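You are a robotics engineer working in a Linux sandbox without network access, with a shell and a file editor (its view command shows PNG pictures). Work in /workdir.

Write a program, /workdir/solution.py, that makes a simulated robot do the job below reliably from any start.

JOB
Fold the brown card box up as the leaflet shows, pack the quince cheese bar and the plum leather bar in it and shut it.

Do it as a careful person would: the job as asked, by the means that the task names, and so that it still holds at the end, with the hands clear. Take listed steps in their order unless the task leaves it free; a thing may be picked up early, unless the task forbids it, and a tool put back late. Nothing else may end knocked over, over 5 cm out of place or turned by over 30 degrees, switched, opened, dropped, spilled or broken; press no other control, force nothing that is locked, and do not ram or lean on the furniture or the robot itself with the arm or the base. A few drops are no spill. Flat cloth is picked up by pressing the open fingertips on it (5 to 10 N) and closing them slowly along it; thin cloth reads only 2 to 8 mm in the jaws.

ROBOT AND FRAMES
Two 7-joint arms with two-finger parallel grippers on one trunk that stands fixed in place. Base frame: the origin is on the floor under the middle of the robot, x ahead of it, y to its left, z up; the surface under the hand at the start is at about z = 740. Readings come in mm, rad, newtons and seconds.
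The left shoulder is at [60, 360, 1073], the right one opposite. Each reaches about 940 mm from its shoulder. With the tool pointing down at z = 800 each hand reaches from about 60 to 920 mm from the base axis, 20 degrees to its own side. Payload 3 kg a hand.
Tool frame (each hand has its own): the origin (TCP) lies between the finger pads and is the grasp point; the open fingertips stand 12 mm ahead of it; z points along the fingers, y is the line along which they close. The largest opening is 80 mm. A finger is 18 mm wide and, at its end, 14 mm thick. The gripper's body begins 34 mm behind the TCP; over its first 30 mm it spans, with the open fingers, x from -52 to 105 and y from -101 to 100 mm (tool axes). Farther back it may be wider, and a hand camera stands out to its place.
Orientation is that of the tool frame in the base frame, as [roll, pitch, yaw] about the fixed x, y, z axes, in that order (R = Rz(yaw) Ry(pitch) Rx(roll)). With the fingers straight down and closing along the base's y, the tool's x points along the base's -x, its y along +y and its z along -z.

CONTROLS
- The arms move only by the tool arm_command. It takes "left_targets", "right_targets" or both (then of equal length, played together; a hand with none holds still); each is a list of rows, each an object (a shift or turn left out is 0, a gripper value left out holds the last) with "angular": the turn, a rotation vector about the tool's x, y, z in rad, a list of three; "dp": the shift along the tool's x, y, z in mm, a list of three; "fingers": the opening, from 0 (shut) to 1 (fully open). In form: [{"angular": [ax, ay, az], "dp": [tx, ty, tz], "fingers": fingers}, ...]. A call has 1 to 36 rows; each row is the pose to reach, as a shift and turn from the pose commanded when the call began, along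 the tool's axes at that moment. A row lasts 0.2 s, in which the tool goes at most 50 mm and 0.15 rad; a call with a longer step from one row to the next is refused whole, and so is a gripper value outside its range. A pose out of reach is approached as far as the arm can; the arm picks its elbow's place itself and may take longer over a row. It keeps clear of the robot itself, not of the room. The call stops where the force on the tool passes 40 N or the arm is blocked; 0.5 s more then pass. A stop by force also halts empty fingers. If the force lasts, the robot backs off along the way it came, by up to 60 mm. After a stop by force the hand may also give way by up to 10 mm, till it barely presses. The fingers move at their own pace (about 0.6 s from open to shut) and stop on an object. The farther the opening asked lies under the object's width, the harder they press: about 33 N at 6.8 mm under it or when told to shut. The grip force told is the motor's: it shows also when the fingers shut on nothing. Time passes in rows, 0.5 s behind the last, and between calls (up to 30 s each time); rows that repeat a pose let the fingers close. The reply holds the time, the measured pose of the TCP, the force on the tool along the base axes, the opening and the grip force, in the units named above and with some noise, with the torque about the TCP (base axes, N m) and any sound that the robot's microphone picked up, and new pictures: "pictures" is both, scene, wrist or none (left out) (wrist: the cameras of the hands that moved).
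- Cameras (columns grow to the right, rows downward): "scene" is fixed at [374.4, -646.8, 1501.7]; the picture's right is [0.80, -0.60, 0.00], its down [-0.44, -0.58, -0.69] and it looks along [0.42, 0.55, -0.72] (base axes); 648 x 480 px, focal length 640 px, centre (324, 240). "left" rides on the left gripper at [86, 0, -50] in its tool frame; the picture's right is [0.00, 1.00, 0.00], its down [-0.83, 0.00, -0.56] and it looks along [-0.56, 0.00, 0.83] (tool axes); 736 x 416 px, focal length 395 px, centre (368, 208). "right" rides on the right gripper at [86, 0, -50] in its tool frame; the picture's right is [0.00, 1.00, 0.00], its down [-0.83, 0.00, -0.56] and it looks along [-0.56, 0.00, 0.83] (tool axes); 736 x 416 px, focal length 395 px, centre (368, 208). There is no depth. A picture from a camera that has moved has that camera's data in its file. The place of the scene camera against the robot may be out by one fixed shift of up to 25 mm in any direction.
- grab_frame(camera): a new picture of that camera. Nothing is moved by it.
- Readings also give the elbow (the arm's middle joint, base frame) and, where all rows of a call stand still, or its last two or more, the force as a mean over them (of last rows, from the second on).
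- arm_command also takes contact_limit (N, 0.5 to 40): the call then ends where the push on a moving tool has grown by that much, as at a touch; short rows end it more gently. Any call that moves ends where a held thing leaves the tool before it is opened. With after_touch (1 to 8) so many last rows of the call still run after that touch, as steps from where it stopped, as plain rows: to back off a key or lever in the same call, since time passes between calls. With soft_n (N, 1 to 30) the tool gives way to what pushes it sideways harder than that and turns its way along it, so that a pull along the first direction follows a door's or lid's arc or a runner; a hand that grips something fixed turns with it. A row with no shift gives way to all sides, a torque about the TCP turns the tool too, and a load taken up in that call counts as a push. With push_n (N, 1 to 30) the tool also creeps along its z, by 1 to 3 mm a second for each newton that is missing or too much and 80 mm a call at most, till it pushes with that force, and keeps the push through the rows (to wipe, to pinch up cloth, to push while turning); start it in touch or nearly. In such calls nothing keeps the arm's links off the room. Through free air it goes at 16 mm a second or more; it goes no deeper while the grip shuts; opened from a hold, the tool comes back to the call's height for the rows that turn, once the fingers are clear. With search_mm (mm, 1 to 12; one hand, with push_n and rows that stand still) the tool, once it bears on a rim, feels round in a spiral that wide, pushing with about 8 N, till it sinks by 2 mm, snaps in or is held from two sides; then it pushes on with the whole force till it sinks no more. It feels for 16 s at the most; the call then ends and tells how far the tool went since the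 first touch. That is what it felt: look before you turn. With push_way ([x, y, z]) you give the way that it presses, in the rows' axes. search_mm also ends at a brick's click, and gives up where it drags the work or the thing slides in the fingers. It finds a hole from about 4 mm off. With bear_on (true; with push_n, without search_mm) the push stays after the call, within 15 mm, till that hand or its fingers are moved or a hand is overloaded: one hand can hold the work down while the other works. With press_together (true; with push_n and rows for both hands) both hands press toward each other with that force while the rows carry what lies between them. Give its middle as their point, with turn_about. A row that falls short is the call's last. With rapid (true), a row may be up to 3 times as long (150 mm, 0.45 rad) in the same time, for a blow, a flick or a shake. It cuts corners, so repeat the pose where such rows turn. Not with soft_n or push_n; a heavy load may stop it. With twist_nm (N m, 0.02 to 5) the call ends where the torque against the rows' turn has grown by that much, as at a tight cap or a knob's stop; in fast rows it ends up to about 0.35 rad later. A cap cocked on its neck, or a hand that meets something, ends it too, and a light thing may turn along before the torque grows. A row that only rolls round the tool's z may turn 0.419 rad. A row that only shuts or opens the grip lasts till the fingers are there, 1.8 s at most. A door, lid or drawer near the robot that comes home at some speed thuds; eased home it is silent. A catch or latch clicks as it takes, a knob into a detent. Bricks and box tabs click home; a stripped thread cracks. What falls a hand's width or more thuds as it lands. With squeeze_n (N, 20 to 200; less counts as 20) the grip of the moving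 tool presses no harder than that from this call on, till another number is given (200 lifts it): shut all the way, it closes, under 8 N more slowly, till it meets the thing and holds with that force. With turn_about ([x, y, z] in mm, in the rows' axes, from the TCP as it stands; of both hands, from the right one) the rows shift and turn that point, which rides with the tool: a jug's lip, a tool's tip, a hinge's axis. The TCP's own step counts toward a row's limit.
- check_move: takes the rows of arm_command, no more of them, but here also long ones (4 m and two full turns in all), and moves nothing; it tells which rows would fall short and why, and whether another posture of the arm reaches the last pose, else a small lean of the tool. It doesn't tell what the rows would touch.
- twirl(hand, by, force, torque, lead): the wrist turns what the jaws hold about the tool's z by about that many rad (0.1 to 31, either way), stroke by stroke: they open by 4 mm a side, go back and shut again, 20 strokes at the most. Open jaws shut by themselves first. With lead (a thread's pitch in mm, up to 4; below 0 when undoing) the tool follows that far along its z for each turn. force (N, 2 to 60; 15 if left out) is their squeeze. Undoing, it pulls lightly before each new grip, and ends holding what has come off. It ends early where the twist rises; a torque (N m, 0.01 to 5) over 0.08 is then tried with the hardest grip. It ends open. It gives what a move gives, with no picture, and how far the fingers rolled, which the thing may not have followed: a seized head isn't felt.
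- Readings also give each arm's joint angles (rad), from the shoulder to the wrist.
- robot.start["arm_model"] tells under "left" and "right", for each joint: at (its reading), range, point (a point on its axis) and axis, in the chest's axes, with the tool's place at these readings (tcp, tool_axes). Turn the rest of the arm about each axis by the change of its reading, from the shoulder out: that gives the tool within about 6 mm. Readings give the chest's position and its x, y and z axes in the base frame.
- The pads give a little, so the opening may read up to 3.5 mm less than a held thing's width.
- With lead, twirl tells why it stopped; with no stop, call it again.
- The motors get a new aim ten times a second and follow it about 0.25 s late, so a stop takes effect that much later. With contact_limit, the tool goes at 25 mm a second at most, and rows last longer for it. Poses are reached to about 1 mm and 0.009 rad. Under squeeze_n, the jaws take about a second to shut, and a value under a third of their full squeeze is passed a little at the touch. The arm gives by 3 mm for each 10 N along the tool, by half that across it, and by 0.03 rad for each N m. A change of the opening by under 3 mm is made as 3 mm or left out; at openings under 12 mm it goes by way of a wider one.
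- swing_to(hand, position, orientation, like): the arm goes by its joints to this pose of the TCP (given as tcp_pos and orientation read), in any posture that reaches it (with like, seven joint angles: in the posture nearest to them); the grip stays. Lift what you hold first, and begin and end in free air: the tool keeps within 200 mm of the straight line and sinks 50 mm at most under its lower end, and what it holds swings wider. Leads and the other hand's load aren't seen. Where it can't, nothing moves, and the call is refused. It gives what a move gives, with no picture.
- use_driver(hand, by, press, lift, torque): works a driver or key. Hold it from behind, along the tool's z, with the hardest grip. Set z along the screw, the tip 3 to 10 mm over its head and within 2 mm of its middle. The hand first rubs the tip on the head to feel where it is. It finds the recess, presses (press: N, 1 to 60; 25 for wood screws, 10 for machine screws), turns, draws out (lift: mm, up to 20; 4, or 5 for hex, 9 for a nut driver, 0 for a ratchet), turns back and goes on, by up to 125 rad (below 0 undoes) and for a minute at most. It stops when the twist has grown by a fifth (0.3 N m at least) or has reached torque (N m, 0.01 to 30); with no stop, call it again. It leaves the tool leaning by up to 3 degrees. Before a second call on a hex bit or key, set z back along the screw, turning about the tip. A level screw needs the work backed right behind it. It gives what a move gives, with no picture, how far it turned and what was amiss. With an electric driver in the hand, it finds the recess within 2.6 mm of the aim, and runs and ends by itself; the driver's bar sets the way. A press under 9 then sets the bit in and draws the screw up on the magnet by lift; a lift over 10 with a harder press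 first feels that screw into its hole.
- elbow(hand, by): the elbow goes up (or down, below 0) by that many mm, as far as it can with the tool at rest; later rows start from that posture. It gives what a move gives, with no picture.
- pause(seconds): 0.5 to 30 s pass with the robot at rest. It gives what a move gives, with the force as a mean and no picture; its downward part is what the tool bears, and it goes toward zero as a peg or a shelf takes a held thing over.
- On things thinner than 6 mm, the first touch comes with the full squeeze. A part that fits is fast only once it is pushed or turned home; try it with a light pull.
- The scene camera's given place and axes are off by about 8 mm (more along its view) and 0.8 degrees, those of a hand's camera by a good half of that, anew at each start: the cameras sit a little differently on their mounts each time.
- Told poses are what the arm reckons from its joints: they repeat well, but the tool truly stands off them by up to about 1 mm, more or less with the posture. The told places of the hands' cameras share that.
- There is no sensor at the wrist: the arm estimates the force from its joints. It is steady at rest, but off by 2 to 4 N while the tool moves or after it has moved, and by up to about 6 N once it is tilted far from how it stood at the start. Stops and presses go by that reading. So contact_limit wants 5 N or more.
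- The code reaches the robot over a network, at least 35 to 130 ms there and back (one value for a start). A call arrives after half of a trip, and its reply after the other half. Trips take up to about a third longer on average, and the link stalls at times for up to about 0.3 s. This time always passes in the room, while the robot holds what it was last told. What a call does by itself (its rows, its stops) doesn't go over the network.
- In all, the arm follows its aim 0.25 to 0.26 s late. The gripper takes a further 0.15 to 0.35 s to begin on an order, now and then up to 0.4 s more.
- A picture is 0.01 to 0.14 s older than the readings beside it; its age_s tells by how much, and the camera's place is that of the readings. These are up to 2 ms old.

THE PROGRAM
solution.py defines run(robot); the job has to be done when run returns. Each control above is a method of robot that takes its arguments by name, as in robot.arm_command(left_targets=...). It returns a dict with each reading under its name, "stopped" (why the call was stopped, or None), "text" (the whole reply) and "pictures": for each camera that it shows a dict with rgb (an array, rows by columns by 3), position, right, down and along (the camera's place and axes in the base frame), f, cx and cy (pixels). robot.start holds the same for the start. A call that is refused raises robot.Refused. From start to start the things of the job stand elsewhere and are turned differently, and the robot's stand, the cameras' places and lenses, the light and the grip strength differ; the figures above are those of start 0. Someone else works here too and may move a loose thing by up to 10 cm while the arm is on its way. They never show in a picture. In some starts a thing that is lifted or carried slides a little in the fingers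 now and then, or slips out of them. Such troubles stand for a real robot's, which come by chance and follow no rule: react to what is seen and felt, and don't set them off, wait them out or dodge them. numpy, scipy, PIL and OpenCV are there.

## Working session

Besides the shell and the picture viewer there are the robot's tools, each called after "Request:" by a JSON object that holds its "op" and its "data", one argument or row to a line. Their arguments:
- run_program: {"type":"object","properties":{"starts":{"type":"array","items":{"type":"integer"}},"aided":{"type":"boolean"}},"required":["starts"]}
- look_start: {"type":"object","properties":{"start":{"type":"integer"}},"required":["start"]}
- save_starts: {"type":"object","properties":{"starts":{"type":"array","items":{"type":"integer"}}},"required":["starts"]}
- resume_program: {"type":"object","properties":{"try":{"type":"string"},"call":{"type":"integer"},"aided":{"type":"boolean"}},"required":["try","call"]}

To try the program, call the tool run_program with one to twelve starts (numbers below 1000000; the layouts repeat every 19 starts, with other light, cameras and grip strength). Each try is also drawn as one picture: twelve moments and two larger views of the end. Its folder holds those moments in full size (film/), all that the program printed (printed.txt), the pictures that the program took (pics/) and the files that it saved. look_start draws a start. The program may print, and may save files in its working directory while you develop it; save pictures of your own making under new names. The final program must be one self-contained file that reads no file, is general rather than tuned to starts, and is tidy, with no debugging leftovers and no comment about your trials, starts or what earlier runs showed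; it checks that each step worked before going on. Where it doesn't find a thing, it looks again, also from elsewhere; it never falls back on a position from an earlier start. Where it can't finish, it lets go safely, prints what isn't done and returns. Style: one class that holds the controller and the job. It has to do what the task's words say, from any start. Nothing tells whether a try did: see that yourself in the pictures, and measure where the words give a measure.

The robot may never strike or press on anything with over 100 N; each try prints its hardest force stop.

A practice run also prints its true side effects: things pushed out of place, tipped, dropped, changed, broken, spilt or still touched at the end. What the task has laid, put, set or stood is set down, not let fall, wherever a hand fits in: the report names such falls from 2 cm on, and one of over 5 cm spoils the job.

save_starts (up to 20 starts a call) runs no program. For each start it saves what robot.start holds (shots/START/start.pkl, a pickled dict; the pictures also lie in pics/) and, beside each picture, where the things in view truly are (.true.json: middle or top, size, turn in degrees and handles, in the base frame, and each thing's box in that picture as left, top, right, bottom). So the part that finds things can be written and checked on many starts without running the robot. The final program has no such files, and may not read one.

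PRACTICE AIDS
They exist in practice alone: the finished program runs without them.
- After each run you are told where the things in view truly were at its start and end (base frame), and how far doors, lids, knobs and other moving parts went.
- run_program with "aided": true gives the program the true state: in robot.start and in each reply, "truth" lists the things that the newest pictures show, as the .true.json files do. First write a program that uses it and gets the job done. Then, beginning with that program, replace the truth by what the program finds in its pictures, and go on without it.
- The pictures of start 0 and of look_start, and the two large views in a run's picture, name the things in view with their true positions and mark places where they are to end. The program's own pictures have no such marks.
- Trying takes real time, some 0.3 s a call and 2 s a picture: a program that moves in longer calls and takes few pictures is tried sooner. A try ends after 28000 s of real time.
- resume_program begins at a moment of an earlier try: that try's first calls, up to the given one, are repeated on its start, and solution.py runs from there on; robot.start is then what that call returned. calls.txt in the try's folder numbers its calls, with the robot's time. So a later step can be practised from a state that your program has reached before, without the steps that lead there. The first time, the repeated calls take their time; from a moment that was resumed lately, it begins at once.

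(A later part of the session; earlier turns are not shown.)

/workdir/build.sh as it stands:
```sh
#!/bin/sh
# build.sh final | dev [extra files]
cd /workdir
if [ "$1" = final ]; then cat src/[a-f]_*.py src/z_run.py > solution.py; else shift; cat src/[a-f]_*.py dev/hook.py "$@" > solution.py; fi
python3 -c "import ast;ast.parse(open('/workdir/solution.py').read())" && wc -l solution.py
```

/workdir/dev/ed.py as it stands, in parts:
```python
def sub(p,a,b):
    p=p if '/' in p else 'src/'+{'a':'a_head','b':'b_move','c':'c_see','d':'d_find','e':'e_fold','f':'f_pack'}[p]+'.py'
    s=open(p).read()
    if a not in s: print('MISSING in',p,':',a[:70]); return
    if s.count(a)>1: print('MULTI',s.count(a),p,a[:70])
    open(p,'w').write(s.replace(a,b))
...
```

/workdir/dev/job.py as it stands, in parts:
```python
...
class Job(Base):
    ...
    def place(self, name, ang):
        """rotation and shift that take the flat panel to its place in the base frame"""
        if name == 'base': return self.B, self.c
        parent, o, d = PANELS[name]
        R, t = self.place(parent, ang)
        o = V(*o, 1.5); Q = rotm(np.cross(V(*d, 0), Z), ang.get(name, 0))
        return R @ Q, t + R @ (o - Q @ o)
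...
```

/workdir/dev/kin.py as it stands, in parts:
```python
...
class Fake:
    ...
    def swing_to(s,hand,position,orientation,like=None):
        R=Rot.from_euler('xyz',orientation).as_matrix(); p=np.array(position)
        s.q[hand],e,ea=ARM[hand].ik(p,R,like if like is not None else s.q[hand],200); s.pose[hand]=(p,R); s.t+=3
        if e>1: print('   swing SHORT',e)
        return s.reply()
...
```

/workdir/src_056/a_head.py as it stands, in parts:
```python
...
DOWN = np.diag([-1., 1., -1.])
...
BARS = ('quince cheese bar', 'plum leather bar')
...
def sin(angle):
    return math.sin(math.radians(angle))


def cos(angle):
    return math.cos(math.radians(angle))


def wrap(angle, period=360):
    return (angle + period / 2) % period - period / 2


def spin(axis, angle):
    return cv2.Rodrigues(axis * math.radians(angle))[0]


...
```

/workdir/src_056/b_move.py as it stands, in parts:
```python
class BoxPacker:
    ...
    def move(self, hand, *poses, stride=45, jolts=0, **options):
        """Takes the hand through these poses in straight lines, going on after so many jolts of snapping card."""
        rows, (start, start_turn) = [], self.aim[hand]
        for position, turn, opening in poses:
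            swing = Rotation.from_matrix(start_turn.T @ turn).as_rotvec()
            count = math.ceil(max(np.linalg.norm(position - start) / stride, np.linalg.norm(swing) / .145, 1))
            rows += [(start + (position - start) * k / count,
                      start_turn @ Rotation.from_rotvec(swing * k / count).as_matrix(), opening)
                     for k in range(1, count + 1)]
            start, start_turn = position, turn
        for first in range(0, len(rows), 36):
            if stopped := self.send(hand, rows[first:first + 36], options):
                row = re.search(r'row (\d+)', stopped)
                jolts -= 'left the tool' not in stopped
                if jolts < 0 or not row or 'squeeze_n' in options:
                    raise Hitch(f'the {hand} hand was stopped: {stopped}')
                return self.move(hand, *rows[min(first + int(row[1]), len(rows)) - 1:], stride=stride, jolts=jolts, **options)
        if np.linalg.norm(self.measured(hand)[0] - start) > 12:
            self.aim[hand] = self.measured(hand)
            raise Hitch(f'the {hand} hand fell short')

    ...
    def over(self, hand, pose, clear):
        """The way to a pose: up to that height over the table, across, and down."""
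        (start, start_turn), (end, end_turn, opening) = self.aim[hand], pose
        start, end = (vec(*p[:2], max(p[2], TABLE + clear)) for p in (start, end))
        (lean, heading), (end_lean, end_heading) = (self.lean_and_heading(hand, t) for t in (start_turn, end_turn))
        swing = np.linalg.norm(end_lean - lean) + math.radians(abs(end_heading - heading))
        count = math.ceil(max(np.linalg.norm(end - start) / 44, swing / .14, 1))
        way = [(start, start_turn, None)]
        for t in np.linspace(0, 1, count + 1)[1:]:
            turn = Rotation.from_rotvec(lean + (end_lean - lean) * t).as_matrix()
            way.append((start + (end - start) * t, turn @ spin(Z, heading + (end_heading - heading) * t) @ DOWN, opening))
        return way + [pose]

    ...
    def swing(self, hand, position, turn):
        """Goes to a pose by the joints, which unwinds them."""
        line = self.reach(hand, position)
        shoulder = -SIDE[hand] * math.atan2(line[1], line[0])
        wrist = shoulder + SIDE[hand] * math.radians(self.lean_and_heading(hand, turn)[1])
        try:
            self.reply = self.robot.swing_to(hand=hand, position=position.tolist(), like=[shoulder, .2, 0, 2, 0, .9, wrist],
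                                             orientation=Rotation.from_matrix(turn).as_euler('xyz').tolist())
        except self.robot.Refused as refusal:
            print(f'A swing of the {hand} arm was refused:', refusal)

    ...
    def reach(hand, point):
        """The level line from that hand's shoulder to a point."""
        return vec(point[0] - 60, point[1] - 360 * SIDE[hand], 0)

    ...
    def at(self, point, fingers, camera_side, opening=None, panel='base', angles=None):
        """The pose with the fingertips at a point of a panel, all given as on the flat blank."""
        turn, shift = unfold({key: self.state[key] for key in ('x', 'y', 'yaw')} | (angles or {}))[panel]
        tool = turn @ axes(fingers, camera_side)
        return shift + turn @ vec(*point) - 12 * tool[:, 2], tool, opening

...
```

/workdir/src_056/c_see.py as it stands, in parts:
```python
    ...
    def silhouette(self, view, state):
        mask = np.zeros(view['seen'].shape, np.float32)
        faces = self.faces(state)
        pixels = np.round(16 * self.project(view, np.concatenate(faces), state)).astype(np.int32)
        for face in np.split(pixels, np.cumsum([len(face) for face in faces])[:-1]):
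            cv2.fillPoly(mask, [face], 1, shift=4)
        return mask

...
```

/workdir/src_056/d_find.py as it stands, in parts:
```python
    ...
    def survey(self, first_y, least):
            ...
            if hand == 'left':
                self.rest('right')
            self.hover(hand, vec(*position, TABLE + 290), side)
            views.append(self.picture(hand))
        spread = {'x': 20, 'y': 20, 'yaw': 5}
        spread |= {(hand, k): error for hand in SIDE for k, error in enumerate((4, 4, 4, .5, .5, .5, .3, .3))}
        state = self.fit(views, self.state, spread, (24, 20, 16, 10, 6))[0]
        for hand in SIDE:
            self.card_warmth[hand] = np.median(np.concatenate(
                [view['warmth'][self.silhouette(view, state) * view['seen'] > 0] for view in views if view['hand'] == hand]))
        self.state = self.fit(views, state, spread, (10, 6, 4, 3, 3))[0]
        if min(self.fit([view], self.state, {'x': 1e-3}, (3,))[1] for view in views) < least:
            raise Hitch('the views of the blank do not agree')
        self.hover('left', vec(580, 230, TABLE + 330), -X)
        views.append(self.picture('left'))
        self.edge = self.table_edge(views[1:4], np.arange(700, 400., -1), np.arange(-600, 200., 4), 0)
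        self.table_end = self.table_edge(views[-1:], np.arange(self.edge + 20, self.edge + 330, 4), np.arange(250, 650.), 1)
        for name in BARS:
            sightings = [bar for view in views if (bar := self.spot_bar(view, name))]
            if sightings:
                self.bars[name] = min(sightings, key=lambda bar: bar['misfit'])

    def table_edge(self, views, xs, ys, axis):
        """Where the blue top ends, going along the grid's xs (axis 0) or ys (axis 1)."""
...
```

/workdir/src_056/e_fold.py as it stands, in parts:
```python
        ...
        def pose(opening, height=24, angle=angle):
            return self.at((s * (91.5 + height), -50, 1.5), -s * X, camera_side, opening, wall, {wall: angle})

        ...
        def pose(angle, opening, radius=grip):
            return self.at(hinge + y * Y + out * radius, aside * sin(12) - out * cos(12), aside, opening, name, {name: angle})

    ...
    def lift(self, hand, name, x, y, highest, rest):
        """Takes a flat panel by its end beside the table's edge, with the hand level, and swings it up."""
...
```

```bash
cd /workdir; cat src/e_fold.py
```

```text
    # ------------------------------------------------------------------ placing the box

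    def standing_sides(self):
        return [s for s in (self.near_side(), -self.near_side()) if self.state.get(('side', s), 0) > 40]

    def is_at(self, inset, y, yaw, slack):
        """Whether the box may stay where it is; under its lid it cannot be taken by a side any more."""
        if self.lid_gap() < 100:
            return True
        askew = slack / 2 if self.state.get(('side', -1), 0) > 84 else slack
        return (abs(self.state['x'] - self.edge - inset) < slack and abs(self.state['y'] - y) < 25
                and abs(wrap(self.state['yaw'] - yaw)) < askew)

    def bring(self, hand, inset, y, yaw, _):
        """Takes the box to this distance from the table's edge, this y and this yaw (0 or -180)."""
        goal = {'x': self.edge + inset, 'y': y, 'yaw': yaw}
        if standing := self.standing_sides():
            self.carry(hand, standing, goal)
        else:
            self.drag(hand, goal)
        self.state.update(goal)

    def drag(self, hand, goal):
        """Slides the flat blank under the open fingertips. They slip, and it turns only while it travels."""
        start, turn, _ = self.at((0, -30, -4), -Z, self.own_end(hand) * Y)
        end = start + (vec(goal['x'], goal['y'] - 30, start[2]) - start) / .87
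        angle, direct = wrap(goal['yaw'] - self.state['yaw']), np.linalg.norm(end - start)
        detour = np.clip(4 * abs(angle) - direct / 2, 0, 90)
        gone = np.cumsum([direct, detour, detour])
        self.press(hand, (start, turn, 80), 60)
        self.move(hand, *[(point, spin(Z, 2.2 * angle * share) @ turn, None)
                          for point, share in zip((end, end - detour * Y, end), gone / gone[-1])], stride=10)
        self.move(hand, self.raised(hand, 30))

    def carry(self, hand, standing, goal):
        """Slides the box by a side wall. In a half turn its short end passes on the far side."""
        turn = goal['yaw'] + 90 - wrap(self.state['yaw'] + 90)
        s, camera_side = standing[0], self.own_end(hand) * Y
        if abs(turn) > 50:
            s, camera_side = min(standing), -Y
        wall = 'side', s
        angle = max(self.state[wall], 72)
        wide = 34 + angle - self.state[wall]

        def pose(opening, height=24, angle=angle):
            return self.at((s * (91.5 + height), -50, 1.5), -s * X, camera_side, opening, wall, {wall: angle})

        self.move(hand, *self.over(hand, pose(wide, 75), 90), pose(wide))
        self.pinch(hand, pose(0))
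        grip, tool, _ = pose(0, angle=max(angle, min(angle + 7, 88)))
        pivot = self.at((0, -70, 0), -Z, Y)[0]
        self.state.update(goal)
        shift = self.at((0, -70, 0), -Z, Y)[0] - pivot
        way = [(grip, tool, 0)]
        for t in np.linspace(0, 1, 4 + int(abs(turn) / 8))[1:]:
            swung = spin(Z, turn * t)
            bulge = vec(-50, -35, 0) * abs(turn) / 180 * math.sqrt(abs(sin(180 * t))) + 2 * Z * (t < 1)
            way.append((pivot + shift * t + bulge + swung @ (grip - pivot), swung @ tool, 0))
        self.move(hand, *way, pose(0))
        self.move(hand, pose(wide))
        self.move(hand, pose(wide, 75))

    def hold(self, hand, y, top):
        """Presses the box onto the table at this y, where its card is that high."""
        self.look_unmoved(hand)
        self.press(hand, self.at((0, y, top - 5), -Z, self.own_end(hand) * Y, 50), 110)

    def look_unmoved(self, hand, back=215, slack=8):
        x, y, yaw = (self.state[key] for key in ('x', 'y', 'yaw'))
        view = self.look(hand, back)
        if math.hypot(self.state['x'] - x, self.state['y'] - y) > slack or abs(wrap(self.state['yaw'] - yaw)) > slack / 2:
            raise Hitch('the box has moved')
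        return view

    # ------------------------------------------------------------------ folding

    def bend_up(self, hand, name, y, grip):
        """Takes a side or wing that overhangs the table's edge and bends it up.

        The slanted grip and the dip on the way in keep the wrist clear of its limits.
        """
        _, hinge, out, _ = PANELS[name]
        aside = self.own_end(hand) * Y

        def pose(angle, opening, radius=grip):
            return self.at(hinge + y * Y + out * radius, aside * sin(12) - out * cos(12), aside, opening, name, {name: angle})

        self.move(hand, *self.over(hand, pose(90, 50, 90), 90), pose(55, 50, 75),
                  pose(8, 50, 60), pose(20, 50, 56), pose(20, 50))
        self.pinch(hand, pose(20, 0))
        self.move(hand, *[pose(angle, 0) for angle in np.linspace(20, 103, 14)[1:]], jolts=1)
        self.move(hand, *[pose(angle, 0) for angle in range(97, 61, -5)], pose(60, 40), pose(60, 40), pose(70, 60, 70), jolts=1)
        self.state[name] = 52

    def press_over(self, hand, name, y, most):
        """One finger pins the card while the other folds a bent side or wing far over, so that it stays up."""
        _, hinge, out, outline = PANELS[name]
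        width, start = abs(outline[-2][0] - hinge[0]), self.state[name]
        pin = min(78, 84 - width * cos(start))

        def fork(lean, opening, height=-8):
            span = 14 + opening / 2
            point = hinge + y * Y + out * (span * cos(lean) - pin) + Z * (1.5 + height + span * sin(lean))
            return self.at(point, out * sin(lean) - Z * cos(lean), self.own_end(hand) * Y, opening)

        def pushing(angle):
            """The outer finger's corner bears on the panel as far from the crease as a lean of 28 degrees allows."""
            radius = min(width - 8, (pin * sin(28) + 1.5) / max(sin(angle - 28), .1))
            x, z = pin + radius * cos(angle) + 1.5 * sin(angle), radius * sin(angle) - 1.5 * cos(angle) - 1.5
            depth = np.interp(angle, (120, 140), (8, 5.5))
            return fork(math.degrees(math.atan2(z, x)), min(math.hypot(x, z) - 14, 80), -depth)

        closing = [pushing(angle) for angle in np.linspace(start - 15, most, 15)]
        self.move(hand, *self.over(hand, fork(10, 80, 55), 90), fork(10, 80, 3))
        self.move(hand, fork(10, 80, -2), fork(10, 80), fork(10, 80), *[pose for pose in closing for _ in range(2)])
        self.wait(6)
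        self.move(hand, *closing[-3:1:-2], fork(17, 76, 5), fork(10, 76, 60))
        self.state[name] = .59 * most
        if name[0] == 'side':
            self.state.update({('ear', name[1], e): min(0, 136 - most) for e in (-1, 1)})

    def open_ears(self, view, e):
        """The ears at that end that do not stand in yet."""
        ears = [('ear', s, e) for s in (self.near_side(), -self.near_side())]
        self.state.update({ear: self.ear_angle(view, ear) for ear in ears})
        return [ear for ear in ears if self.state[ear] < 78]

    def fold_ears(self, hand, e):
        self.hold(OTHER[hand], -180 if e > 0 else 170, 3)
        for ear in self.open_ears(self.look_unmoved(hand), e):
            s, start = ear[1], self.state[ear]

            def pose(angle, opening, up=0):
                return self.at((s * (119.5 + up), e * 125, 1.5), -s * X, e * Y, opening, ear, {('side', s): 88, ear: angle})

            self.move(hand, *self.over(hand, pose(start, 40, 40), 90), pose(start, 40))
            self.pinch(hand, pose(start, 0))
            self.move(hand, *[pose(angle, 0) for angle in np.arange(147, start, -8)[::-1]])
            self.wait(3)
            self.move(hand, *[pose(angle, 0) for angle in range(138, 89, -8)], pose(90, 30), pose(90, 30, 45))
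            self.state[ear] = 83
        self.move(OTHER[hand], self.raised(OTHER[hand], 60))

    def lift(self, hand, name, x, y, highest, rest):
        """Takes a flat panel by its end beside the table's edge, with the hand level, and swings it up."""
        out, camera_side = self.near_side() * X, self.own_end(hand) * Y
        tips = x * out + vec(0, y, 1.5)

        def pose(angle, opening, back=0):
            return self.at(tips + back * out, -out, camera_side, opening, name, {name: angle})

        way_in = [self.at(tips + 24 * out + up * Z, -out * sin(tilt) - Z * cos(tilt), camera_side, 36)
                  for tilt, up in ((0, 130), (45, 90), (80, 50))]
        self.move(hand, *self.over(hand, way_in[0], 130), *way_in[1:], pose(0, 36, 24), pose(0, 36, 24), pose(0, 36))
        self.pinch(hand, pose(0, 0))
        self.move(hand, *[pose(angle, 0) for angle in np.arange(highest, 0, -8)[::-1]])
        self.check_pinch(hand)
        self.wait(2)
        self.move(hand, *[pose(angle, 0) for angle in np.arange(rest, highest, 8)[::-1]], pose(rest, 20))
        self.move(hand, pose(rest, 20, 24), pose(rest, 20, 24), *way_in[::-1])
        self.state[name] = rest

    def crease_back(self):
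        """Tips the tray onto its back wall, which folds that wall up, and sets it down again."""
        hand, hinge = 'left', PANELS['back'][1]

        def pose(angle, opening, up=0):
            tipped = spin(X, angle)
            return self.at(hinge + tipped @ (vec(0, 83.2, 24 + up) - hinge), tipped @ -Z, self.near_side() * X, opening)

        self.move(hand, *self.over(hand, pose(0, 40, 50), 100), pose(0, 40))
        self.pinch(hand, pose(0, 0), thickness=9.5)
        arc = [pose(angle, 0) for angle in np.linspace(0, 92, 13)]
        self.move(hand, *arc[1:])
        self.wait(1)
        self.move(hand, *arc[-2::-1])
        self.move(hand, *[pose(0, 40)] * 3, pose(0, 40, 60))
        self.state['back'] = 30

    def lay_lid_down(self):
        """Presses the lid back onto the table, where its wings and its flap are folded."""
        start = self.state['back'] + 12

        def pose(angle, up):
            point = vec(0, -86.5 - 100 * cos(angle), 100 * sin(angle) + up)
            return self.at(point, -Z, Y, 50)

        self.hold('right', 83, 52)
        self.move('left', *self.over('left', pose(start, 20), 220))
        self.move('left', *[pose(angle, 5) for angle in np.linspace(start, 0, 8)], stride=8)
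        self.move('left', pose(0, -1), pose(0, -1), stride=3)
        self.wait(4)
        self.move('left', pose(0, 130))
        self.move('right', self.raised('right', 60))
        self.state['back'] = 0

    def jaws(self, corner, opening, lean):
        """The hand across the front wall, with the inner finger's pad corner at this y and z."""
        y, z = corner + vec(cos(lean), -sin(lean)) * opening / 2
        return self.at((0, y, z), vec(0, -sin(lean), -cos(lean)), self.near_side() * X, opening)

    def follow(self, *poses, stride=8):
        self.move('right', *poses, stride=stride, jolts=2)

    def close_front(self):
        """The left hand pins the bottom, reaching in between the back ears; the right rolls and locks the front wall."""
        self.clicks = 0
        self.look_unmoved('left')
        self.press('left', self.at((0, -74, 1), vec(0, sin(20), -cos(20)), -Y, 20), 100)
        self.look_unmoved('right')
        if self.state['front'] > 80:
            self.move('right', *self.over('right', self.jaws(vec(52, 70), 40, 0), 110))
            self.follow(self.jaws(vec(52, 14), 40, 0))
        else:
            self.roll_front()
        self.lock_front()
        self.follow(self.raised('right', 0, 40))
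        self.move('right', self.raised('right', 120))
        self.move('left', self.raised('left', 70))
        self.state.update(LOCKED if self.clicks else SPRUNG)

    def roll_front(self):
        """Pushes the front wall up and rolls it over the ears."""
        def knuckle(corner):
            return self.jaws(corner + 14 * vec(cos(20), -sin(20)), 50, 20)

        def on_front(angle, gap=0):
            """While the wall is low, its end rests on the finger's back and must not have to slide there."""
            end = vec(86.5 + gap, 1.5) + 99.8 * vec(cos(angle), sin(angle)) + 1.5 * vec(sin(angle), -cos(angle))
            return knuckle(end - 11.8 * vec(cos(max(angle, 70)), sin(max(angle, 70))))

        def on_inner(angle, radius):
            top = min(.8 * angle, 90)
            corner = vec(86.5, 49.6) + 6.6 * vec(-sin(top), cos(top))
            corner += radius * vec(-sin(angle), cos(angle)) + 1.5 * vec(cos(angle), sin(angle))
            lean = np.interp(angle, (100, 150), (20, 0))
            return knuckle(corner) if angle <= 70 else self.jaws(corner, min(50, (88 - corner[0]) / cos(lean)), lean)

        def straddle(angle, opening, out=0):
            """The outer finger's pad corner on the front wall, the inner finger over what has been rolled before."""
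            corner = vec(86.5, 1.5) + 42 * vec(cos(angle), sin(angle)) + 1.5 * vec(sin(angle), -cos(angle))
            return self.jaws(corner + out * vec(sin(40), cos(40)) - opening * vec(cos(40), -sin(40)), opening, 40)

        if self.state['top'] + self.state['inner'] < 55:
            self.move('right', *self.over('right', on_front(30, 30), 120), on_front(25, 22))
            self.follow(*[on_front(angle) for angle in np.linspace(25, 90, 11)], stride=12)
            self.follow(*[on_inner(*point) for point in ((10, 36), (20, 36), (30, 36), (45, 36), (60, 37), (70, 38),
                                                         (80, 34), (90, 34))])
        else:
            start = max(self.state['front'] - 10, 38)
            self.move('right', *self.over('right', straddle(start, 80, 50), 130), straddle(start, 80))
            self.follow(*[straddle(angle, 80) for angle in np.linspace(start, 90, 7)])
            self.follow(*[straddle(90, opening) for opening in (72, 64, 56, 48, 48)])
        for stage in (((100, 35), (110, 37), (120, 39), (130, 42), (135, 43), (140, 44), (144, 44), (148, 44)),
                      ((157, 40), (165, 38))):
            self.follow(*[on_inner(*point) for point in stage])

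    def lock_front(self):
        """Squeezes the rolled wall flat, rocking to ease its tabs along, till both click.

        Between the squeezes the palm bears on the wall, while the inner fingertip keeps the tabs over their slots.
        """
        def around(lean, width, opening):
            return *self.jaws(vec(88, 14) - width * vec(cos(lean), -sin(lean)), width, lean)[:2], opening

        for y, z in ((80, -1), (81, -2), (79, -3), (82, -4), (80, -4), (81, -5)):
            for lean, width in ((0, 18), (4, 16), (8, 14), (12, 12), (6, 11), (0, 10)):
                self.follow(around(lean, min(width, self.opening('right') + .5), 0), stride=45)
                if self.clicks > 1:
                    return
            if self.opening('right') < 12.5:
                self.follow(around(0, 10, 13))
                self.follow(self.jaws(vec(y, 14), 13, -5), self.jaws(vec(y, z), 13, -5), stride=3)
                if self.clicks > 1:
                    return
                self.follow(around(0, 10, 13), stride=45)
```

```bash
cd /workdir; cat src/f_pack.py src/z_run.py; cat dev/ed.py
```

```text
    # ------------------------------------------------------------------ the bars

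    def rake(self, bar):
        """Draws a bar that lies too far off for an upright grip toward the left arm, with a fingertip on it."""
        point = vec(bar['x'], bar['y'], 0)
        left_line = self.reach('left', point)
        hand = min(SIDE, key=lambda hand: np.linalg.norm(self.reach(hand, point)))
        line = self.reach(hand, point)
        tilt = np.interp(np.linalg.norm(line), (780, 815, 845, 865, 885), (0, 10, 20, 30, 38))
        turn = axes(unit(line) * sin(tilt) - Z * cos(tilt), vec(cos(15), -sin(15), 0))
        start = point - 4 * unit(line) + Z * (TABLE + 16.5 + abs(turn[2, :2]) @ (9, 14)) - 12 * turn[:, 2]
        end = start - unit(left_line) * (np.linalg.norm(left_line) - 725)
        self.rest(OTHER[hand])
        self.move(hand, *self.over(hand, (start + 50 * Z - 60 * unit(line), turn, 0), 170), (start + 10 * Z, turn, 0))
        self.move(hand, (start, turn, 0), (start, turn, 0), stride=5)
        self.move(hand, (end, turn, 0), stride=12)
        self.move(hand, self.raised(hand, 50))
        bar['x'], bar['y'] = end[:2] + 12 * turn[:2, 2]

    def in_box(self, bar):
        """A bar's x and y in the box frame."""
        return (spin(Z, -self.state['yaw']) @ vec(bar['x'] - self.state['x'], bar['y'] - self.state['y'], 0))[:2]

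    def carry_bar(self, name, goal, clear):
        """Takes a bar up by that much and sets it down where goal() tells."""
        hand, bar = 'left', self.bars[name]

        def pose(place, up, opening):
            level = 3 * (max(abs(self.in_box(place))) < 85)
            heading = wrap(place['yaw'] + 60, 180) - 60
            return vec(place['x'], place['y'], TABLE + level + 20 + up), spin(Z, heading) @ DOWN, opening

        def set_down(place):
            self.move(hand, *self.over(hand, pose(place, 9, 0), 20 + clear), squeeze_n=20)
            with contextlib.suppress(Hitch):
                self.move(hand, pose(place, 0, 0), stride=3, contact_limit=10)
            self.move(hand, self.raised(hand, 0, 55))
            self.move(hand, pose(place, 80, 55), squeeze_n=200)
            self.bars[name] = dict(place)

        wide = 58 if max(abs(self.in_box(bar))) < 85 else 70
        self.move(hand, *self.over(hand, pose(bar, 22, wide), 120))
        self.move(hand, pose(bar, 0, wide), stride=4, contact_limit=8)
        self.move(hand, pose(bar, 0, 0), squeeze_n=20)
        if not 43 < self.opening(hand) < 53:
            raise Hitch(f'the {name} is not in the fingers')
        try:
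            place = goal()
            self.move(hand, *self.over(hand, pose(place, clear - 3, 0), 20 + clear), squeeze_n=20)
            place = goal()
            if np.linalg.norm(self.reach(hand, (place['x'], place['y']))) > 785:
                raise Hitch(f'the place for the {name} is out of reach')
            set_down(place)
        except Hitch:
            self.bars[name] = dict(bar, x=self.aim[hand][0][0], y=self.aim[hand][0][1])
            if self.opening(hand) > 40 and self.reply[hand + '_finger_force'] > 8:
                set_down(bar)
            raise

    def put_bar(self, name, goal, slack, clear):
        """Brings a bar to where goal() tells, within this slack across and along it."""
        for _ in range(8):
            try:
                place, bar = goal(), self.find_bar(name)
                off = spin(Z, -place['yaw']) @ vec(bar['x'] - place['x'], bar['y'] - place['y'], 0)
                if (abs(off[1]) < slack and abs(off[0]) < 1.6 * slack and bar['misfit'] < 2.5
                        and abs(wrap(bar['yaw'] - place['yaw'], 180)) < slack):
                    return
                if np.linalg.norm(self.reach('left', (bar['x'], bar['y']))) > 790:
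                    self.rake(bar)
                else:
                    self.carry_bar(name, goal, clear)
            except Hitch as trouble:
                print(f'Moving the {name}:', trouble)
                self.withdraw()
        raise Stuck(f'the {name} is not in its place')

    def park_bars(self):
        """Lays the bars side by side beyond the room that the folding needs."""
        spots = [{'x': self.edge + inset, 'y': min(self.table_end - 68, 325), 'yaw': 90} for inset in (178, 263)]
        for name in BARS:
            if name not in self.bars:
                self.find_bar(name)
        names = sorted(BARS, key=lambda name: np.linalg.norm(self.reach('left', (self.bars[name]['x'], self.bars[name]['y']))))
        second = self.bars[names[1]]
        spots.sort(key=lambda spot: -math.hypot(spot['x'] - second['x'], spot['y'] - second['y']))
        for name, spot in zip(names, spots):
            self.put_bar(name, lambda: spot, 15, 26)

    def pack(self, name, x, place):
        def goal():
            self.look('right', 400)
            middle = self.at((x, -5, 0), -Z, Y)[0]
            return {'x': middle[0], 'y': middle[1], 'yaw': self.state['yaw'] + 90}

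        self.step('the box is not ready for packing', ('right', 400), lambda _: self.is_at(*place), place, None)
        self.put_bar(name, goal, 8, 62)

    # ------------------------------------------------------------------ shutting

    def raise_lid(self):
        """The left hand swings the lid up over the tray by its flap, and keeps hold of it."""
        back, lid, flap = (self.state.get(name, 0) for name in ('back', 'lid', 'flap'))
        flap = max(flap, 75 - back - lid)

        def pose(t, opening, out=0):
            angles = {'back': back + (90 - back) * min(1.15 * t, 1), 'lid': lid + (35 - lid) * t ** 3,
                      'flap': flap + (50 - flap) * t}
            return self.at((-30, -315.6 - out, 1.5), Y, -X, opening, 'flap', angles)

        self.move('left', *self.over('left', pose(0, 56, 55), 130 + 2 * back), pose(0, 56))
        self.pinch('left', pose(0, 0))
        self.move('left', *[pose(t, 0) for t in np.linspace(0, 1, 16)[1:]])
        self.check_pinch('left')
        self.state.update(back=86, lid=39, flap=52)

    def shut(self):
        """The right hand lowers the lid while the left turns the flap in behind the front wall."""
        def astride(gap):
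            """One finger behind the back wall, the other on the lid, which is open by gap degrees."""
            along, up, closing = vec(cos(gap), sin(gap)), vec(-sin(gap), cos(gap)), vec(cos(25), sin(25))
            y, z = vec(-86.5, 49.7) + 56.9 * along + (1.5 + max(0, 14 * sin(gap - 25))) * up - 30 * closing
            return self.at((30, y, z), vec(0, sin(25), -cos(25)), -X, 60)

        def guide(y, z):
            """The shut fingers' inner corner at this point."""
            return self.at((0, y + 9 * cos(10), z - 9 * sin(10)), vec(0, -sin(10), -cos(10)), Y, 0)

        def lower(gaps, enough):
            for gap in gaps:
                self.move('right', astride(gap), stride=2)
                if self.measured('right')[0][2] < astride(enough)[0][2]:
                    break

        self.lid_pressed = False
        if wide_open := self.lid_gap() > 55:
            self.raise_lid()
        else:
            self.rest('left')
        self.look_unmoved('right', 235, slack=20)
        position, turn, _ = astride(55)
        self.move('right', *self.over('right', (position + vec(0, -60, 10), turn, 60), 140), astride(55))
        if wide_open:
            grip, tool = self.aim['left']
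            self.move('left', *[(grip, tool, 40)] * 3, (grip - 130 * tool[:, 2], tool, 40))
        self.move('right', *[astride(gap) for gap in (50, 45, 40, 35, 30, 25, 21, 17)], stride=4)
        self.move('left', *self.over('left', guide(150, 150), 150), guide(112, 72))
        self.move('left', guide(98, 70), guide(85, 62), guide(73, 57), stride=5)
        lower((13, 10, 7, 4, 1), 9.5)
        self.move('left', guide(100, 62))
        lower((3, 0), 3)
        self.move('left', guide(140, 80))
        self.move('right', (self.aim['right'][0] + vec(0, -100, 160), turn, None))
        self.state.update(back=88, lid=91, flap=87)

    def press_lid(self):
        """Pushes the lid's free end down level with the walls."""
        self.move('left', *self.over('left', self.at((0, 55, 80), -Z, Y, 50), 120))
        self.move('left', *[self.at((0, 55, 49.5), -Z, Y)] * 2, stride=4)
        self.move('left', self.raised('left', 50))
        self.lid_pressed = True

    def lid_gap(self):
        return 180 - self.state.get('back', 0) - self.state.get('lid', 0)

    # ------------------------------------------------------------------ the job

    def step(self, lack, sight, done, place, action):
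        """Looks, brings the box to the step's place and acts, till a look shows that the step is done."""
        hand, tries = sight[0], 7
        for _ in range(22):
            try:
                self.rest(OTHER[hand])
                if done(self.look(*sight)):
                    return
                if not tries:
                    break
                if self.is_at(*place):
                    tries -= 1
                    action()
                else:
                    self.bring(hand, *place)
            except Hitch as trouble:
                print(f'While {lack}:', trouble)
                self.withdraw(hand)
        raise Stuck(lack)

    def stand_up(self, hand, name, place):
        """Bends a side or wing at the table's edge and presses it over, farther each time, till it stays upright."""
        y, grip, least, first_aim = (0, 22, 86.3, 148) if name[0] == 'side' else (-232, 18, 90, 153)
        sight = hand, 190 - y, {name: range(0, 103, 3)}, 30 * name[1]
        aims = itertools.count(first_aim, 2)
        self.step(f'a {name[0]} is not bent', sight, lambda _: self.state[name] > 40, place,
                  lambda: self.bend_up(hand, name, y, grip))
        self.step(f'a {name[0]} does not stand', sight, lambda _: self.state[name] > least, (*place[:3], 24),
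                  lambda: self.press_over(hand, name, y, min(next(aims), self.state[name] + 85)))

    def fold_tray(self):
        self.stand_up('right', ('side', -1), (87, -140, -5, 10))
        self.stand_up('right', ('side', 1), (87, -180, -180, 10))
        place = 66, -60, -180, 6
        for hand, e in (('right', 1), ('left', -1)):
            self.step('the ears are not folded in', (hand, 215), lambda view: not self.open_ears(view, e), place,
                      lambda: self.fold_ears(hand, e))
        self.step('the front wall is not raised', ('right', 240, {'front': range(0, 91, 3)}),
                  lambda _: self.state['front'] > 19, (66, -60, -180, 4), lambda: self.lift('right', 'front', 78.5, 121.5, 58, 30))
        loose = {'front': range(15, 94, 3), 'top': (0, 50), 'inner': (0, 28, 55)}
        self.step('the front wall is not locked', ('right', 215, loose),
                  lambda _: self.state['front'] > 80 and self.clicks, (66, -60, -180, 12), self.close_front)
        self.state.update(LOCKED)

    def fold_lid(self):
        sight, place = ('left', 330, {'back': range(0, 61, 3)}), (66, -60, -180, 20)
        self.step('the back wall is not raised', sight, lambda _: self.state['back'] > 14, place, self.crease_back)
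        self.step('the lid does not lie flat', sight, lambda _: self.state['back'] < 3, place, self.lay_lid_down)
        self.step('the flap is not bent', ('left', 410, {'flap': range(0, 76, 3)}), lambda _: self.state['flap'] > 38,
                  (49, -125, -180, 4), lambda: self.lift('left', 'flap', 61, -321.6, 88, 50))
        self.state.update(back=3.7, lid=-1)
        self.stand_up('left', ('wing', 1), (87, -125, -180, 10))
        self.stand_up('right', ('wing', -1), (87, 80, 0, 10))

    def pack_and_shut(self):
        for name, x in zip(BARS, (-35, 35)):
            self.pack(name, x, (87, 80, 0, 20))
        loose = {'back': range(0, 91, 6), 'lid': range(0, 97, 6), 'flap': (10, 47, 87)}
        self.step('the box is not shut', ('left', 200, loose, -60, 340, True),
                  lambda _: self.lid_pressed and self.lid_gap() < 7, (90, 190, 0, 12),
                  lambda: self.press_lid() if self.lid_gap() < 9 else self.shut())
        if self.state['flap'] < 28:
            raise Stuck('the flap is not tucked in')

    def find_everything(self):
        for first_y, least in ((-280, .8), (-140, .7), (-400, .5)):
            try:
                return self.survey(first_y, least)
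            except Hitch as trouble:
                print('While looking round:', trouble)
        raise Stuck('the flat box cannot be found')

    def work(self):
        stages = [('finding the things', self.find_everything), ('making room', self.park_bars),
                  ('folding the tray', self.fold_tray), ('folding the lid', self.fold_lid),
                  ('packing and shutting', self.pack_and_shut)]
        try:
            while stages:
                stages[0][1]()
                stages.pop(0)
            print('The box is folded, packed and shut.')
        except (Stuck, Hitch) as trouble:
            print(f'Given up: {trouble}. Not done:', ', '.join(name for name, _ in stages))
            self.withdraw()
        for hand in SIDE:
            try:
                self.rest(hand)
            except (Stuck, Hitch) as trouble:
                print('While clearing the hands,', trouble)


def run(robot):
    BoxPacker(robot).work()
def sub(p,a,b):
    p=p if '/' in p else 'src/'+{'a':'a_head','b':'b_move','c':'c_see','d':'d_find','e':'e_fold','f':'f_pack'}[p]+'.py'
    s=open(p).read()
    if a not in s: print('MISSING in',p,':',a[:70]); return
    if s.count(a)>1: print('MULTI',s.count(a),p,a[:70])
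    open(p,'w').write(s.replace(a,b))
def between(p,a,b,new):
    p=p if '/' in p else 'src/'+{'a':'a_head','b':'b_move','c':'c_see','d':'d_find','e':'e_fold','f':'f_pack'}[p]+'.py'
    s=open(p).read(); i=s.index(a); k=s.index(b,i) if b else len(s); open(p,'w').write(s[:i]+new+s[k:])
```

View /workdir/pics/leaf.png

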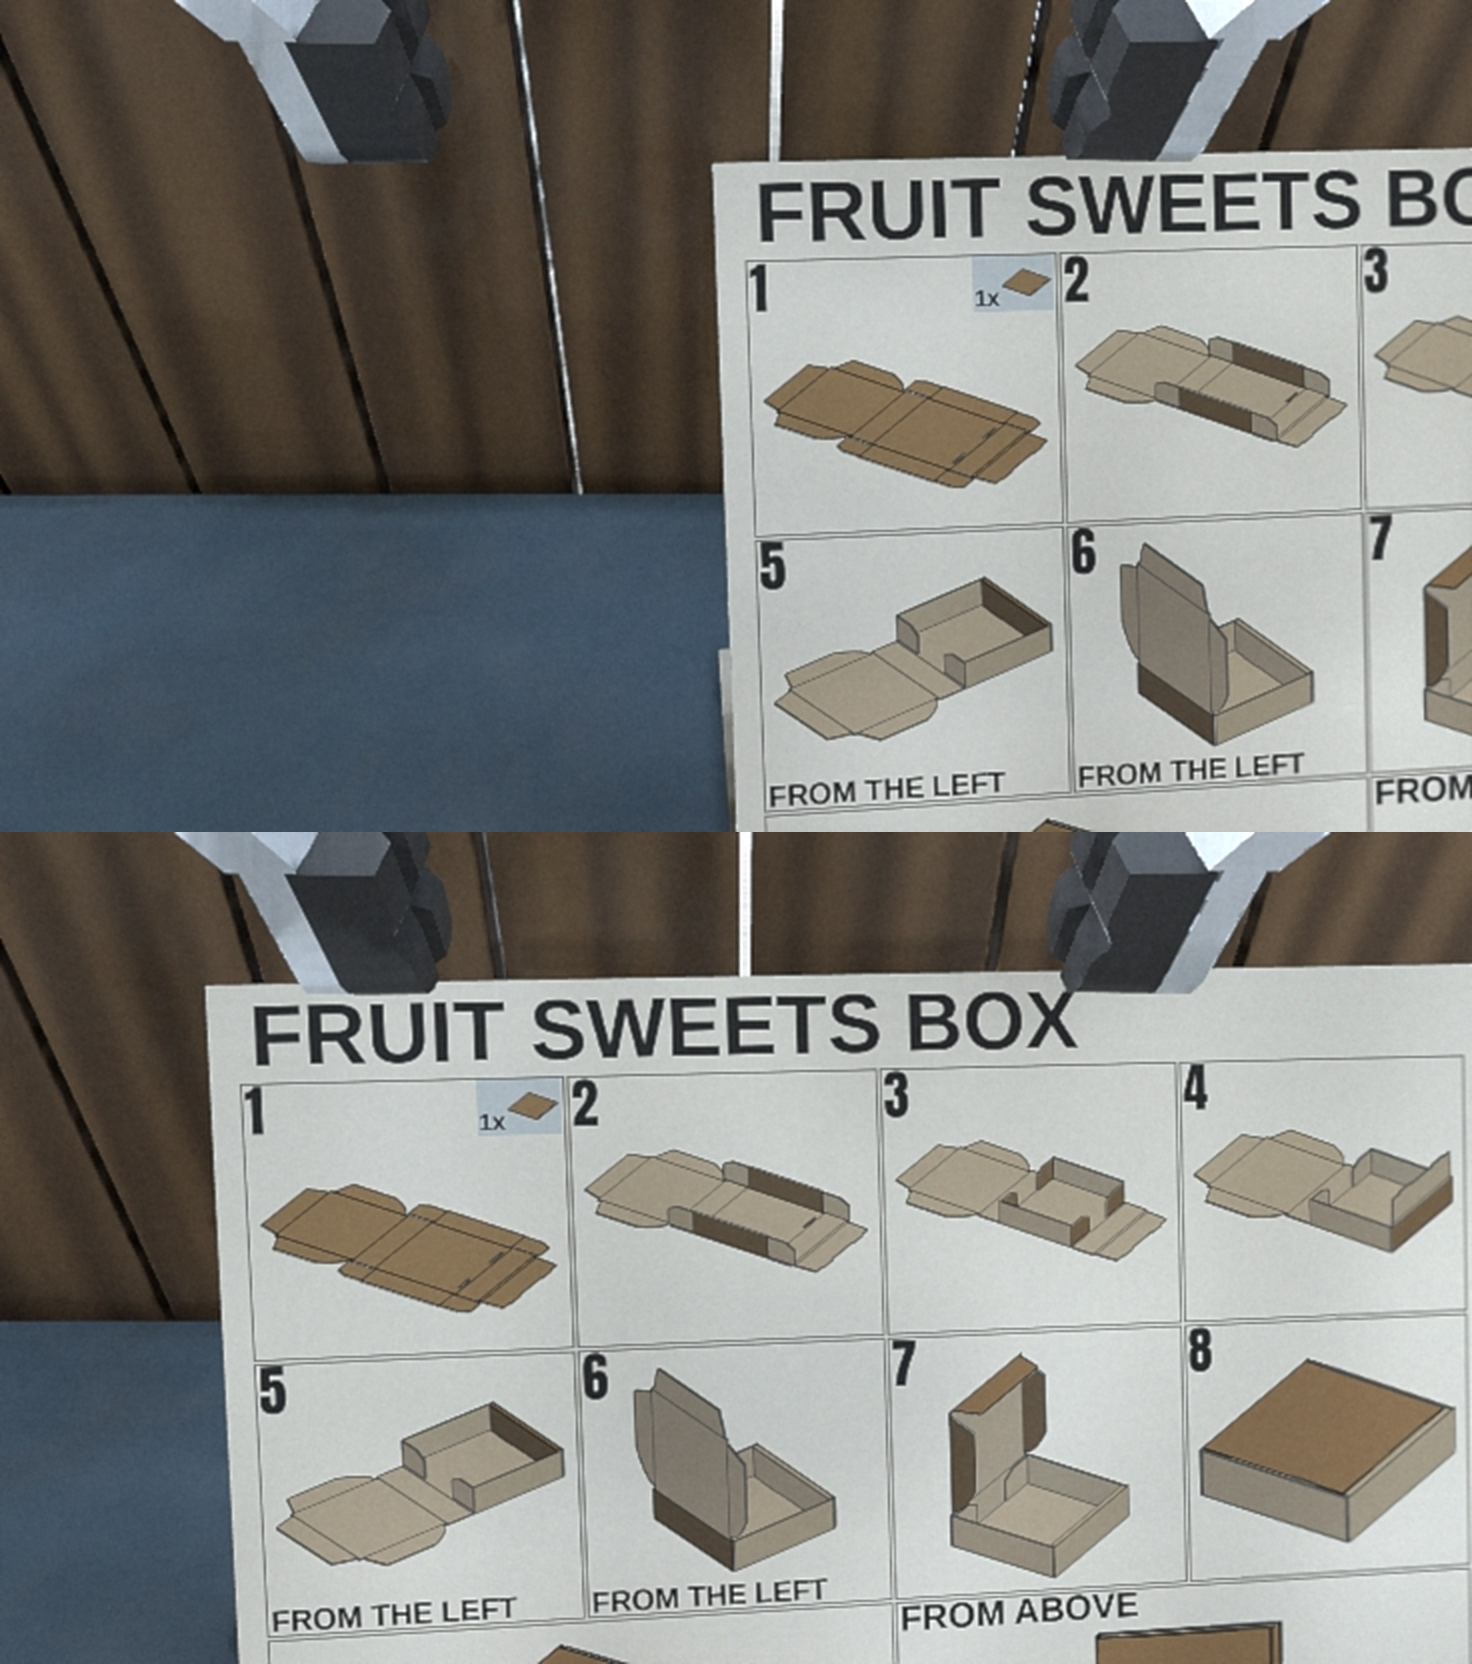

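```bash
cd /workdir; cat > /tmp/tidy.py <<'EOF'
exec(open('dev/ed.py').read())
sub('b',"""                return self.move(hand, *rows[min(first + int(row[1]), len(rows)) - 1:], stride=stride, jolts=jolts, **options)
""","""                remaining = rows[min(first + int(row[1]), len(rows)) - 1:]
                return self.move(hand, *remaining, stride=stride, jolts=jolts, **options)
""")
sub('b',"""            way.append((start + (end - start) * t, turn @ spin(Z, heading + (end_heading - heading) * t) @ DOWN, opening))
""","""            turn = turn @ spin(Z, heading + (end_heading - heading) * t) @ DOWN
            way.append((start + (end - start) * t, turn, opening))
""")
sub('b',"""            self.reply = self.robot.swing_to(hand=hand, position=position.tolist(), like=[shoulder, .2, 0, 2, 0, .9, wrist],
                                             orientation=Rotation.from_matrix(turn).as_euler('xyz').tolist())
""","""            self.reply = self.robot.swing_to(hand=hand, position=position.tolist(),
                                             orientation=Rotation.from_matrix(turn).as_euler('xyz').tolist(),
                                             like=[shoulder, .2, 0, 2, 0, .9, wrist])
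""")
sub('d',"""            self.card_warmth[hand] = np.median(np.concatenate(
                [view['warmth'][self.silhouette(view, state) * view['seen'] > 0] for view in views if view['hand'] == hand]))
""","""            self.card_warmth[hand] = np.median(np.concatenate(
                [view['warmth'][self.silhouette(view, state) * view['seen'] > 0]
                 for view in views if view['hand'] == hand]))
""")
sub('d',"""        self.table_end = self.table_edge(views[-1:], np.arange(self.edge + 20, self.edge + 330, 4), np.arange(250, 650.), 1)
""","""        self.table_end = self.table_edge(views[-1:], self.edge + np.arange(20, 330, 4), np.arange(250, 650.), 1)
""")
sub('e',"""        if math.hypot(self.state['x'] - x, self.state['y'] - y) > slack or abs(wrap(self.state['yaw'] - yaw)) > slack / 2:
""","""        shift, turn = math.hypot(self.state['x'] - x, self.state['y'] - y), abs(wrap(self.state['yaw'] - yaw))
        if shift > slack or turn > slack / 2:
""")
sub('e',"""            return self.at(hinge + y * Y + out * radius, aside * sin(12) - out * cos(12), aside, opening, name, {name: angle})
""","""            fingers = aside * sin(12) - out * cos(12)
            return self.at(hinge + y * Y + out * radius, fingers, aside, opening, name, {name: angle})
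""")
sub('e',"""        self.move(hand, *[pose(angle, 0) for angle in range(97, 61, -5)], pose(60, 40), pose(60, 40), pose(70, 60, 70), jolts=1)
""","""        self.move(hand, *[pose(angle, 0) for angle in range(97, 61, -5)],
                  pose(60, 40), pose(60, 40), pose(70, 60, 70), jolts=1)
""")
sub('e',"""                return self.at((s * (119.5 + up), e * 125, 1.5), -s * X, e * Y, opening, ear, {('side', s): 88, ear: angle})
""","""                angles = {('side', s): 88, ear: angle}
                return self.at((s * (119.5 + up), e * 125, 1.5), -s * X, e * Y, opening, ear, angles)
""")
sub('f',"""        names = sorted(BARS, key=lambda name: np.linalg.norm(self.reach('left', (self.bars[name]['x'], self.bars[name]['y']))))
""","""        names = sorted(BARS, key=lambda name: self.from_left_shoulder(self.bars[name]))
""")
sub('f',"""            if np.linalg.norm(self.reach(hand, (place['x'], place['y']))) > 785:
""","""            if self.from_left_shoulder(place) > 785:
""")
sub('f',"""                if np.linalg.norm(self.reach('left', (bar['x'], bar['y']))) > 790:
""","""                if self.from_left_shoulder(bar) > 790:
""")
sub('f',"""    def in_box(self, bar):
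""","""    def from_left_shoulder(self, bar):
        return np.linalg.norm(self.reach('left', (bar['x'], bar['y'])))

    def in_box(self, bar):
""")
sub('f',"""                  lambda _: self.state['front'] > 19, (66, -60, -180, 4), lambda: self.lift('right', 'front', 78.5, 121.5, 58, 30))
""","""                  lambda _: self.state['front'] > 19, (66, -60, -180, 4),
                  lambda: self.lift('right', 'front', 78.5, 121.5, 58, 30))
""")
EOF
python3 /tmp/tidy.py; awk 'length>120{print FILENAME": "FNR": "length": "$0}' src/*.py; cat dev/dry.py | head -60
```

```text
src/e_fold.py: 211: 121:         """The left hand pins the bottom, reaching in between the back ears; the right rolls and locks the front wall."""
"""dry run: kinematic fake + synthetic pictures drawn from the controller's own belief"""
import sys, os, json, numpy as np, cv2, time
sys.path.insert(0,'/workdir/dev'); import kin
os.makedirs('/tmp/dry',exist_ok=True); os.chdir('/tmp/dry')
G={}; exec(compile(open('/workdir/solution.py').read(),'solution.py','exec'),G); globals().update({k:v for k,v in G.items() if not k.startswith('__')})
start=int(sys.argv[1]); E=float(sys.argv[2]); END=430
class F(kin.Fake):
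    def reply(s,text=''):
        r=super().reply(text); r.pop('truth',None)
        for h in kin.ARM:
            if s.o[h]<1: r[h+"_opening"]=47.8 if s.sq==20 else 9.4 if "crease_back" in [f.name for f in __import__("traceback").extract_stack()] else 2.6
        if 'lock_front' in [f.name for f in __import__('traceback').extract_stack()]: r['text']+='\nclick click'
        return r
    sq=200
    def arm_command(s,**kw):
        s.sq=kw.get('squeeze_n',s.sq)
        for h in kin.ARM:
            last=np.zeros(3); lr=kin.Rot.identity()
            for w in kw.get(h+'_targets',[]):
                d=np.array(w['dp']); r=kin.Rot.from_rotvec(w['angular'])
                assert np.linalg.norm(d-last)<=50 and (lr.inv()*r).magnitude()<=.15,(w,last)
                last,lr=d,r
        import io,contextlib,traceback
        b=io.StringIO()
        with contextlib.redirect_stdout(b): r=super().arm_command(**kw)
        if b.getvalue(): print(b.getvalue().rstrip(),'<',' '.join(f.name for f in traceback.extract_stack()[-8:-4]))
        return r
    def grab_frame(s,camera):
        p,R=s.pose[camera]; j=s.job
        shot=dict(position=p+R@vec(86,0,-50),right=R@Y,down=R@vec(-.8275,0,-.5615),along=R@vec(-.5615,0,.8275),f=395.,cx=368.,cy=208.,hand=camera)
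        img=np.zeros((416,736,3),np.uint8); img[:]=(120,120,120)
        def poly(P,c):
            px,d=j.project(shot,np.array(P,float),{'n':0},depth=True)
            if d.min()>25: cv2.fillPoly(img,[np.round(px*16).astype(np.int32)],c,cv2.LINE_AA,shift=4)
        for x in np.arange(E,E+600,50):
            for y in np.arange(END,-800,-50): poly([(x,y,740),(x+51,y,740),(x+51,y-51,740),(x,y-51,740)],(90,120,150))
        st=j.state if j.edge else s.box
        fs=j.faces(st); fs.sort(key=lambda f:-np.linalg.norm(f.mean(0)-shot['position']))
        for f in fs:
            n=unit(np.cross(f[1]-f[0],f[-1]-f[0])); k=.75+.25*abs(n@unit(vec(.3,.4,.8)))
            poly(f,tuple(int(k*v) for v in (175,150,120)))
        for name,c in zip(BARS,((230,170,40),(120,50,130))):
            b=s.bars[name]=dict(j.bars.get(name,s.bars[name])) if getattr(j,'touched',0) else s.bars[name]
            P=vec(*[(x,y,z) for x in (-54.5,54.5) for y in (-23.5,23.5) for z in (1,20)])@spin(Z,b['yaw']).T+vec(b['x'],b['y'],740)
            px,d=j.project(shot,P,{'n':0},depth=True)
            if d.min()>25 and j.lid_gap()>20: cv2.fillConvexPoly(img,cv2.convexHull(np.round(px*16).astype(np.int32)),c,cv2.LINE_AA,shift=4)
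        s.n+=1; cv2.imwrite('%03d.png'%s.n,img[...,::-1])
        del shot['hand']; return {'pictures':{camera:dict(shot,rgb=img)}}
f=F(start); T={t['name']:t for t in f.truth}; f.start.pop('truth')
b=T['brown card box']; f.box={'x':b['centre'][0],'y':b['centre'][1],'yaw':wrap(b['yaw']-180)}
f.bars={n:{'x':T[n]['centre'][0],'y':T[n]['centre'][1],'yaw':T[n]['yaw']} for n in BARS}
class D(Dev):
    def carry_bar(self,name,*a): super().carry_bar(name,*a); f.bars[name]=dict(self.bars[name])
    def rake(self,bar):
        super().rake(bar)
        for n in BARS:
            if self.bars.get(n) is bar: f.bars[n]=dict(bar)
    def ear_angle(self,view,ear): super().ear_angle(view,ear); return self.state.get(ear,0)
f.job=D(Spy(f)); t=time.process_time(); f.job.work(); print('robot s',f.t,'calls',f.n,'cpu',time.process_time()-t)
```

```bash
cd /workdir; python3 - <<'EOF'
exec(open('dev/ed.py').read())
sub('e','The left hand pins the bottom, reaching in between the back ears; the right rolls and locks the front wall.','The left hand pins the bottom from between the back ears; the right rolls and locks the front wall.')
EOF
./build.sh dev && python3 dev/dry.py 0 520 2>&1 | tail -8; ./build.sh final; awk 'length>120' solution.py | wc -l
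python3 - <<'EOF'
import ast,collections,re
src=open('/workdir/solution.py').read(); t=ast.parse(src)
words=collections.Counter(re.findall(r'[A-Za-z_]\w*',src))
for n in ast.walk(t):
    if isinstance(n,(ast.FunctionDef,ast.ClassDef)) and words[n.name]<2: print('unused def',n.name)
    if isinstance(n,ast.FunctionDef):
        st={m.id for m in ast.walk(n) if isinstance(m,ast.Name) and isinstance(m.ctx,ast.Store)}|{a.arg for a in n.args.args}
        ld={m.id for m in ast.walk(n) if isinstance(m,ast.Name) and isinstance(m.ctx,ast.Load)}
        u=st-ld-{'_','self'}
        if u: print('unused local',n.name,u)
for n in t.body:
    if isinstance(n,ast.Assign):
        for m in ast.walk(n.targets[0]):
            if isinstance(m,ast.Name) and words[m.id]<2: print('unused const',m.id)
    if isinstance(n,(ast.Import,ast.ImportFrom)):
        for a in n.names:
            if words[a.asname or a.name]<2: print('unused import',a.name)
EOF
grep -n "truth\|open(\|pickle\|imwrite" solution.py; rm -rf src_057; cp -r src src_057
```

```text
1224 solution.py
   [fake call 187]  left LIMIT j7 [0.4, 0.46, 0.07, 2.1, -0.05, 0.59, 2.06] < fold_lid step step lay_lid_down
   [fake call 188]  left LIMIT j7 [0.37, 0.63, 0.05, 2.09, -0.07, 0.42, 2.03] < fold_lid step step lay_lid_down
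   [fake call 189]  left LIMIT j7 [0.38, 0.64, 0.05, 2.09, -0.07, 0.41, 2.03] < fold_lid step step lay_lid_down
   [fake call 190]  left LIMIT j7 [0.35, 0.35, 0.07, 2.14, -0.04, 0.66, 2.01] < fold_lid step step lay_lid_down
   [fake call 247]  right LIMIT j2 [2.18, 1.73, -0.96, 2.57, 0.01, -0.3, 0.45] < step step <lambda> bend_up
   [fake call 248]  right LIMIT j2 [2.18, 1.73, -0.96, 2.57, 0.01, -0.3, 0.45] < step <lambda> bend_up pinch
The box is folded, packed and shut.
robot s 723.7999999999998 calls 336 cpu 29.827168791
1146 solution.py
0
unused def run
unused def __init__
```

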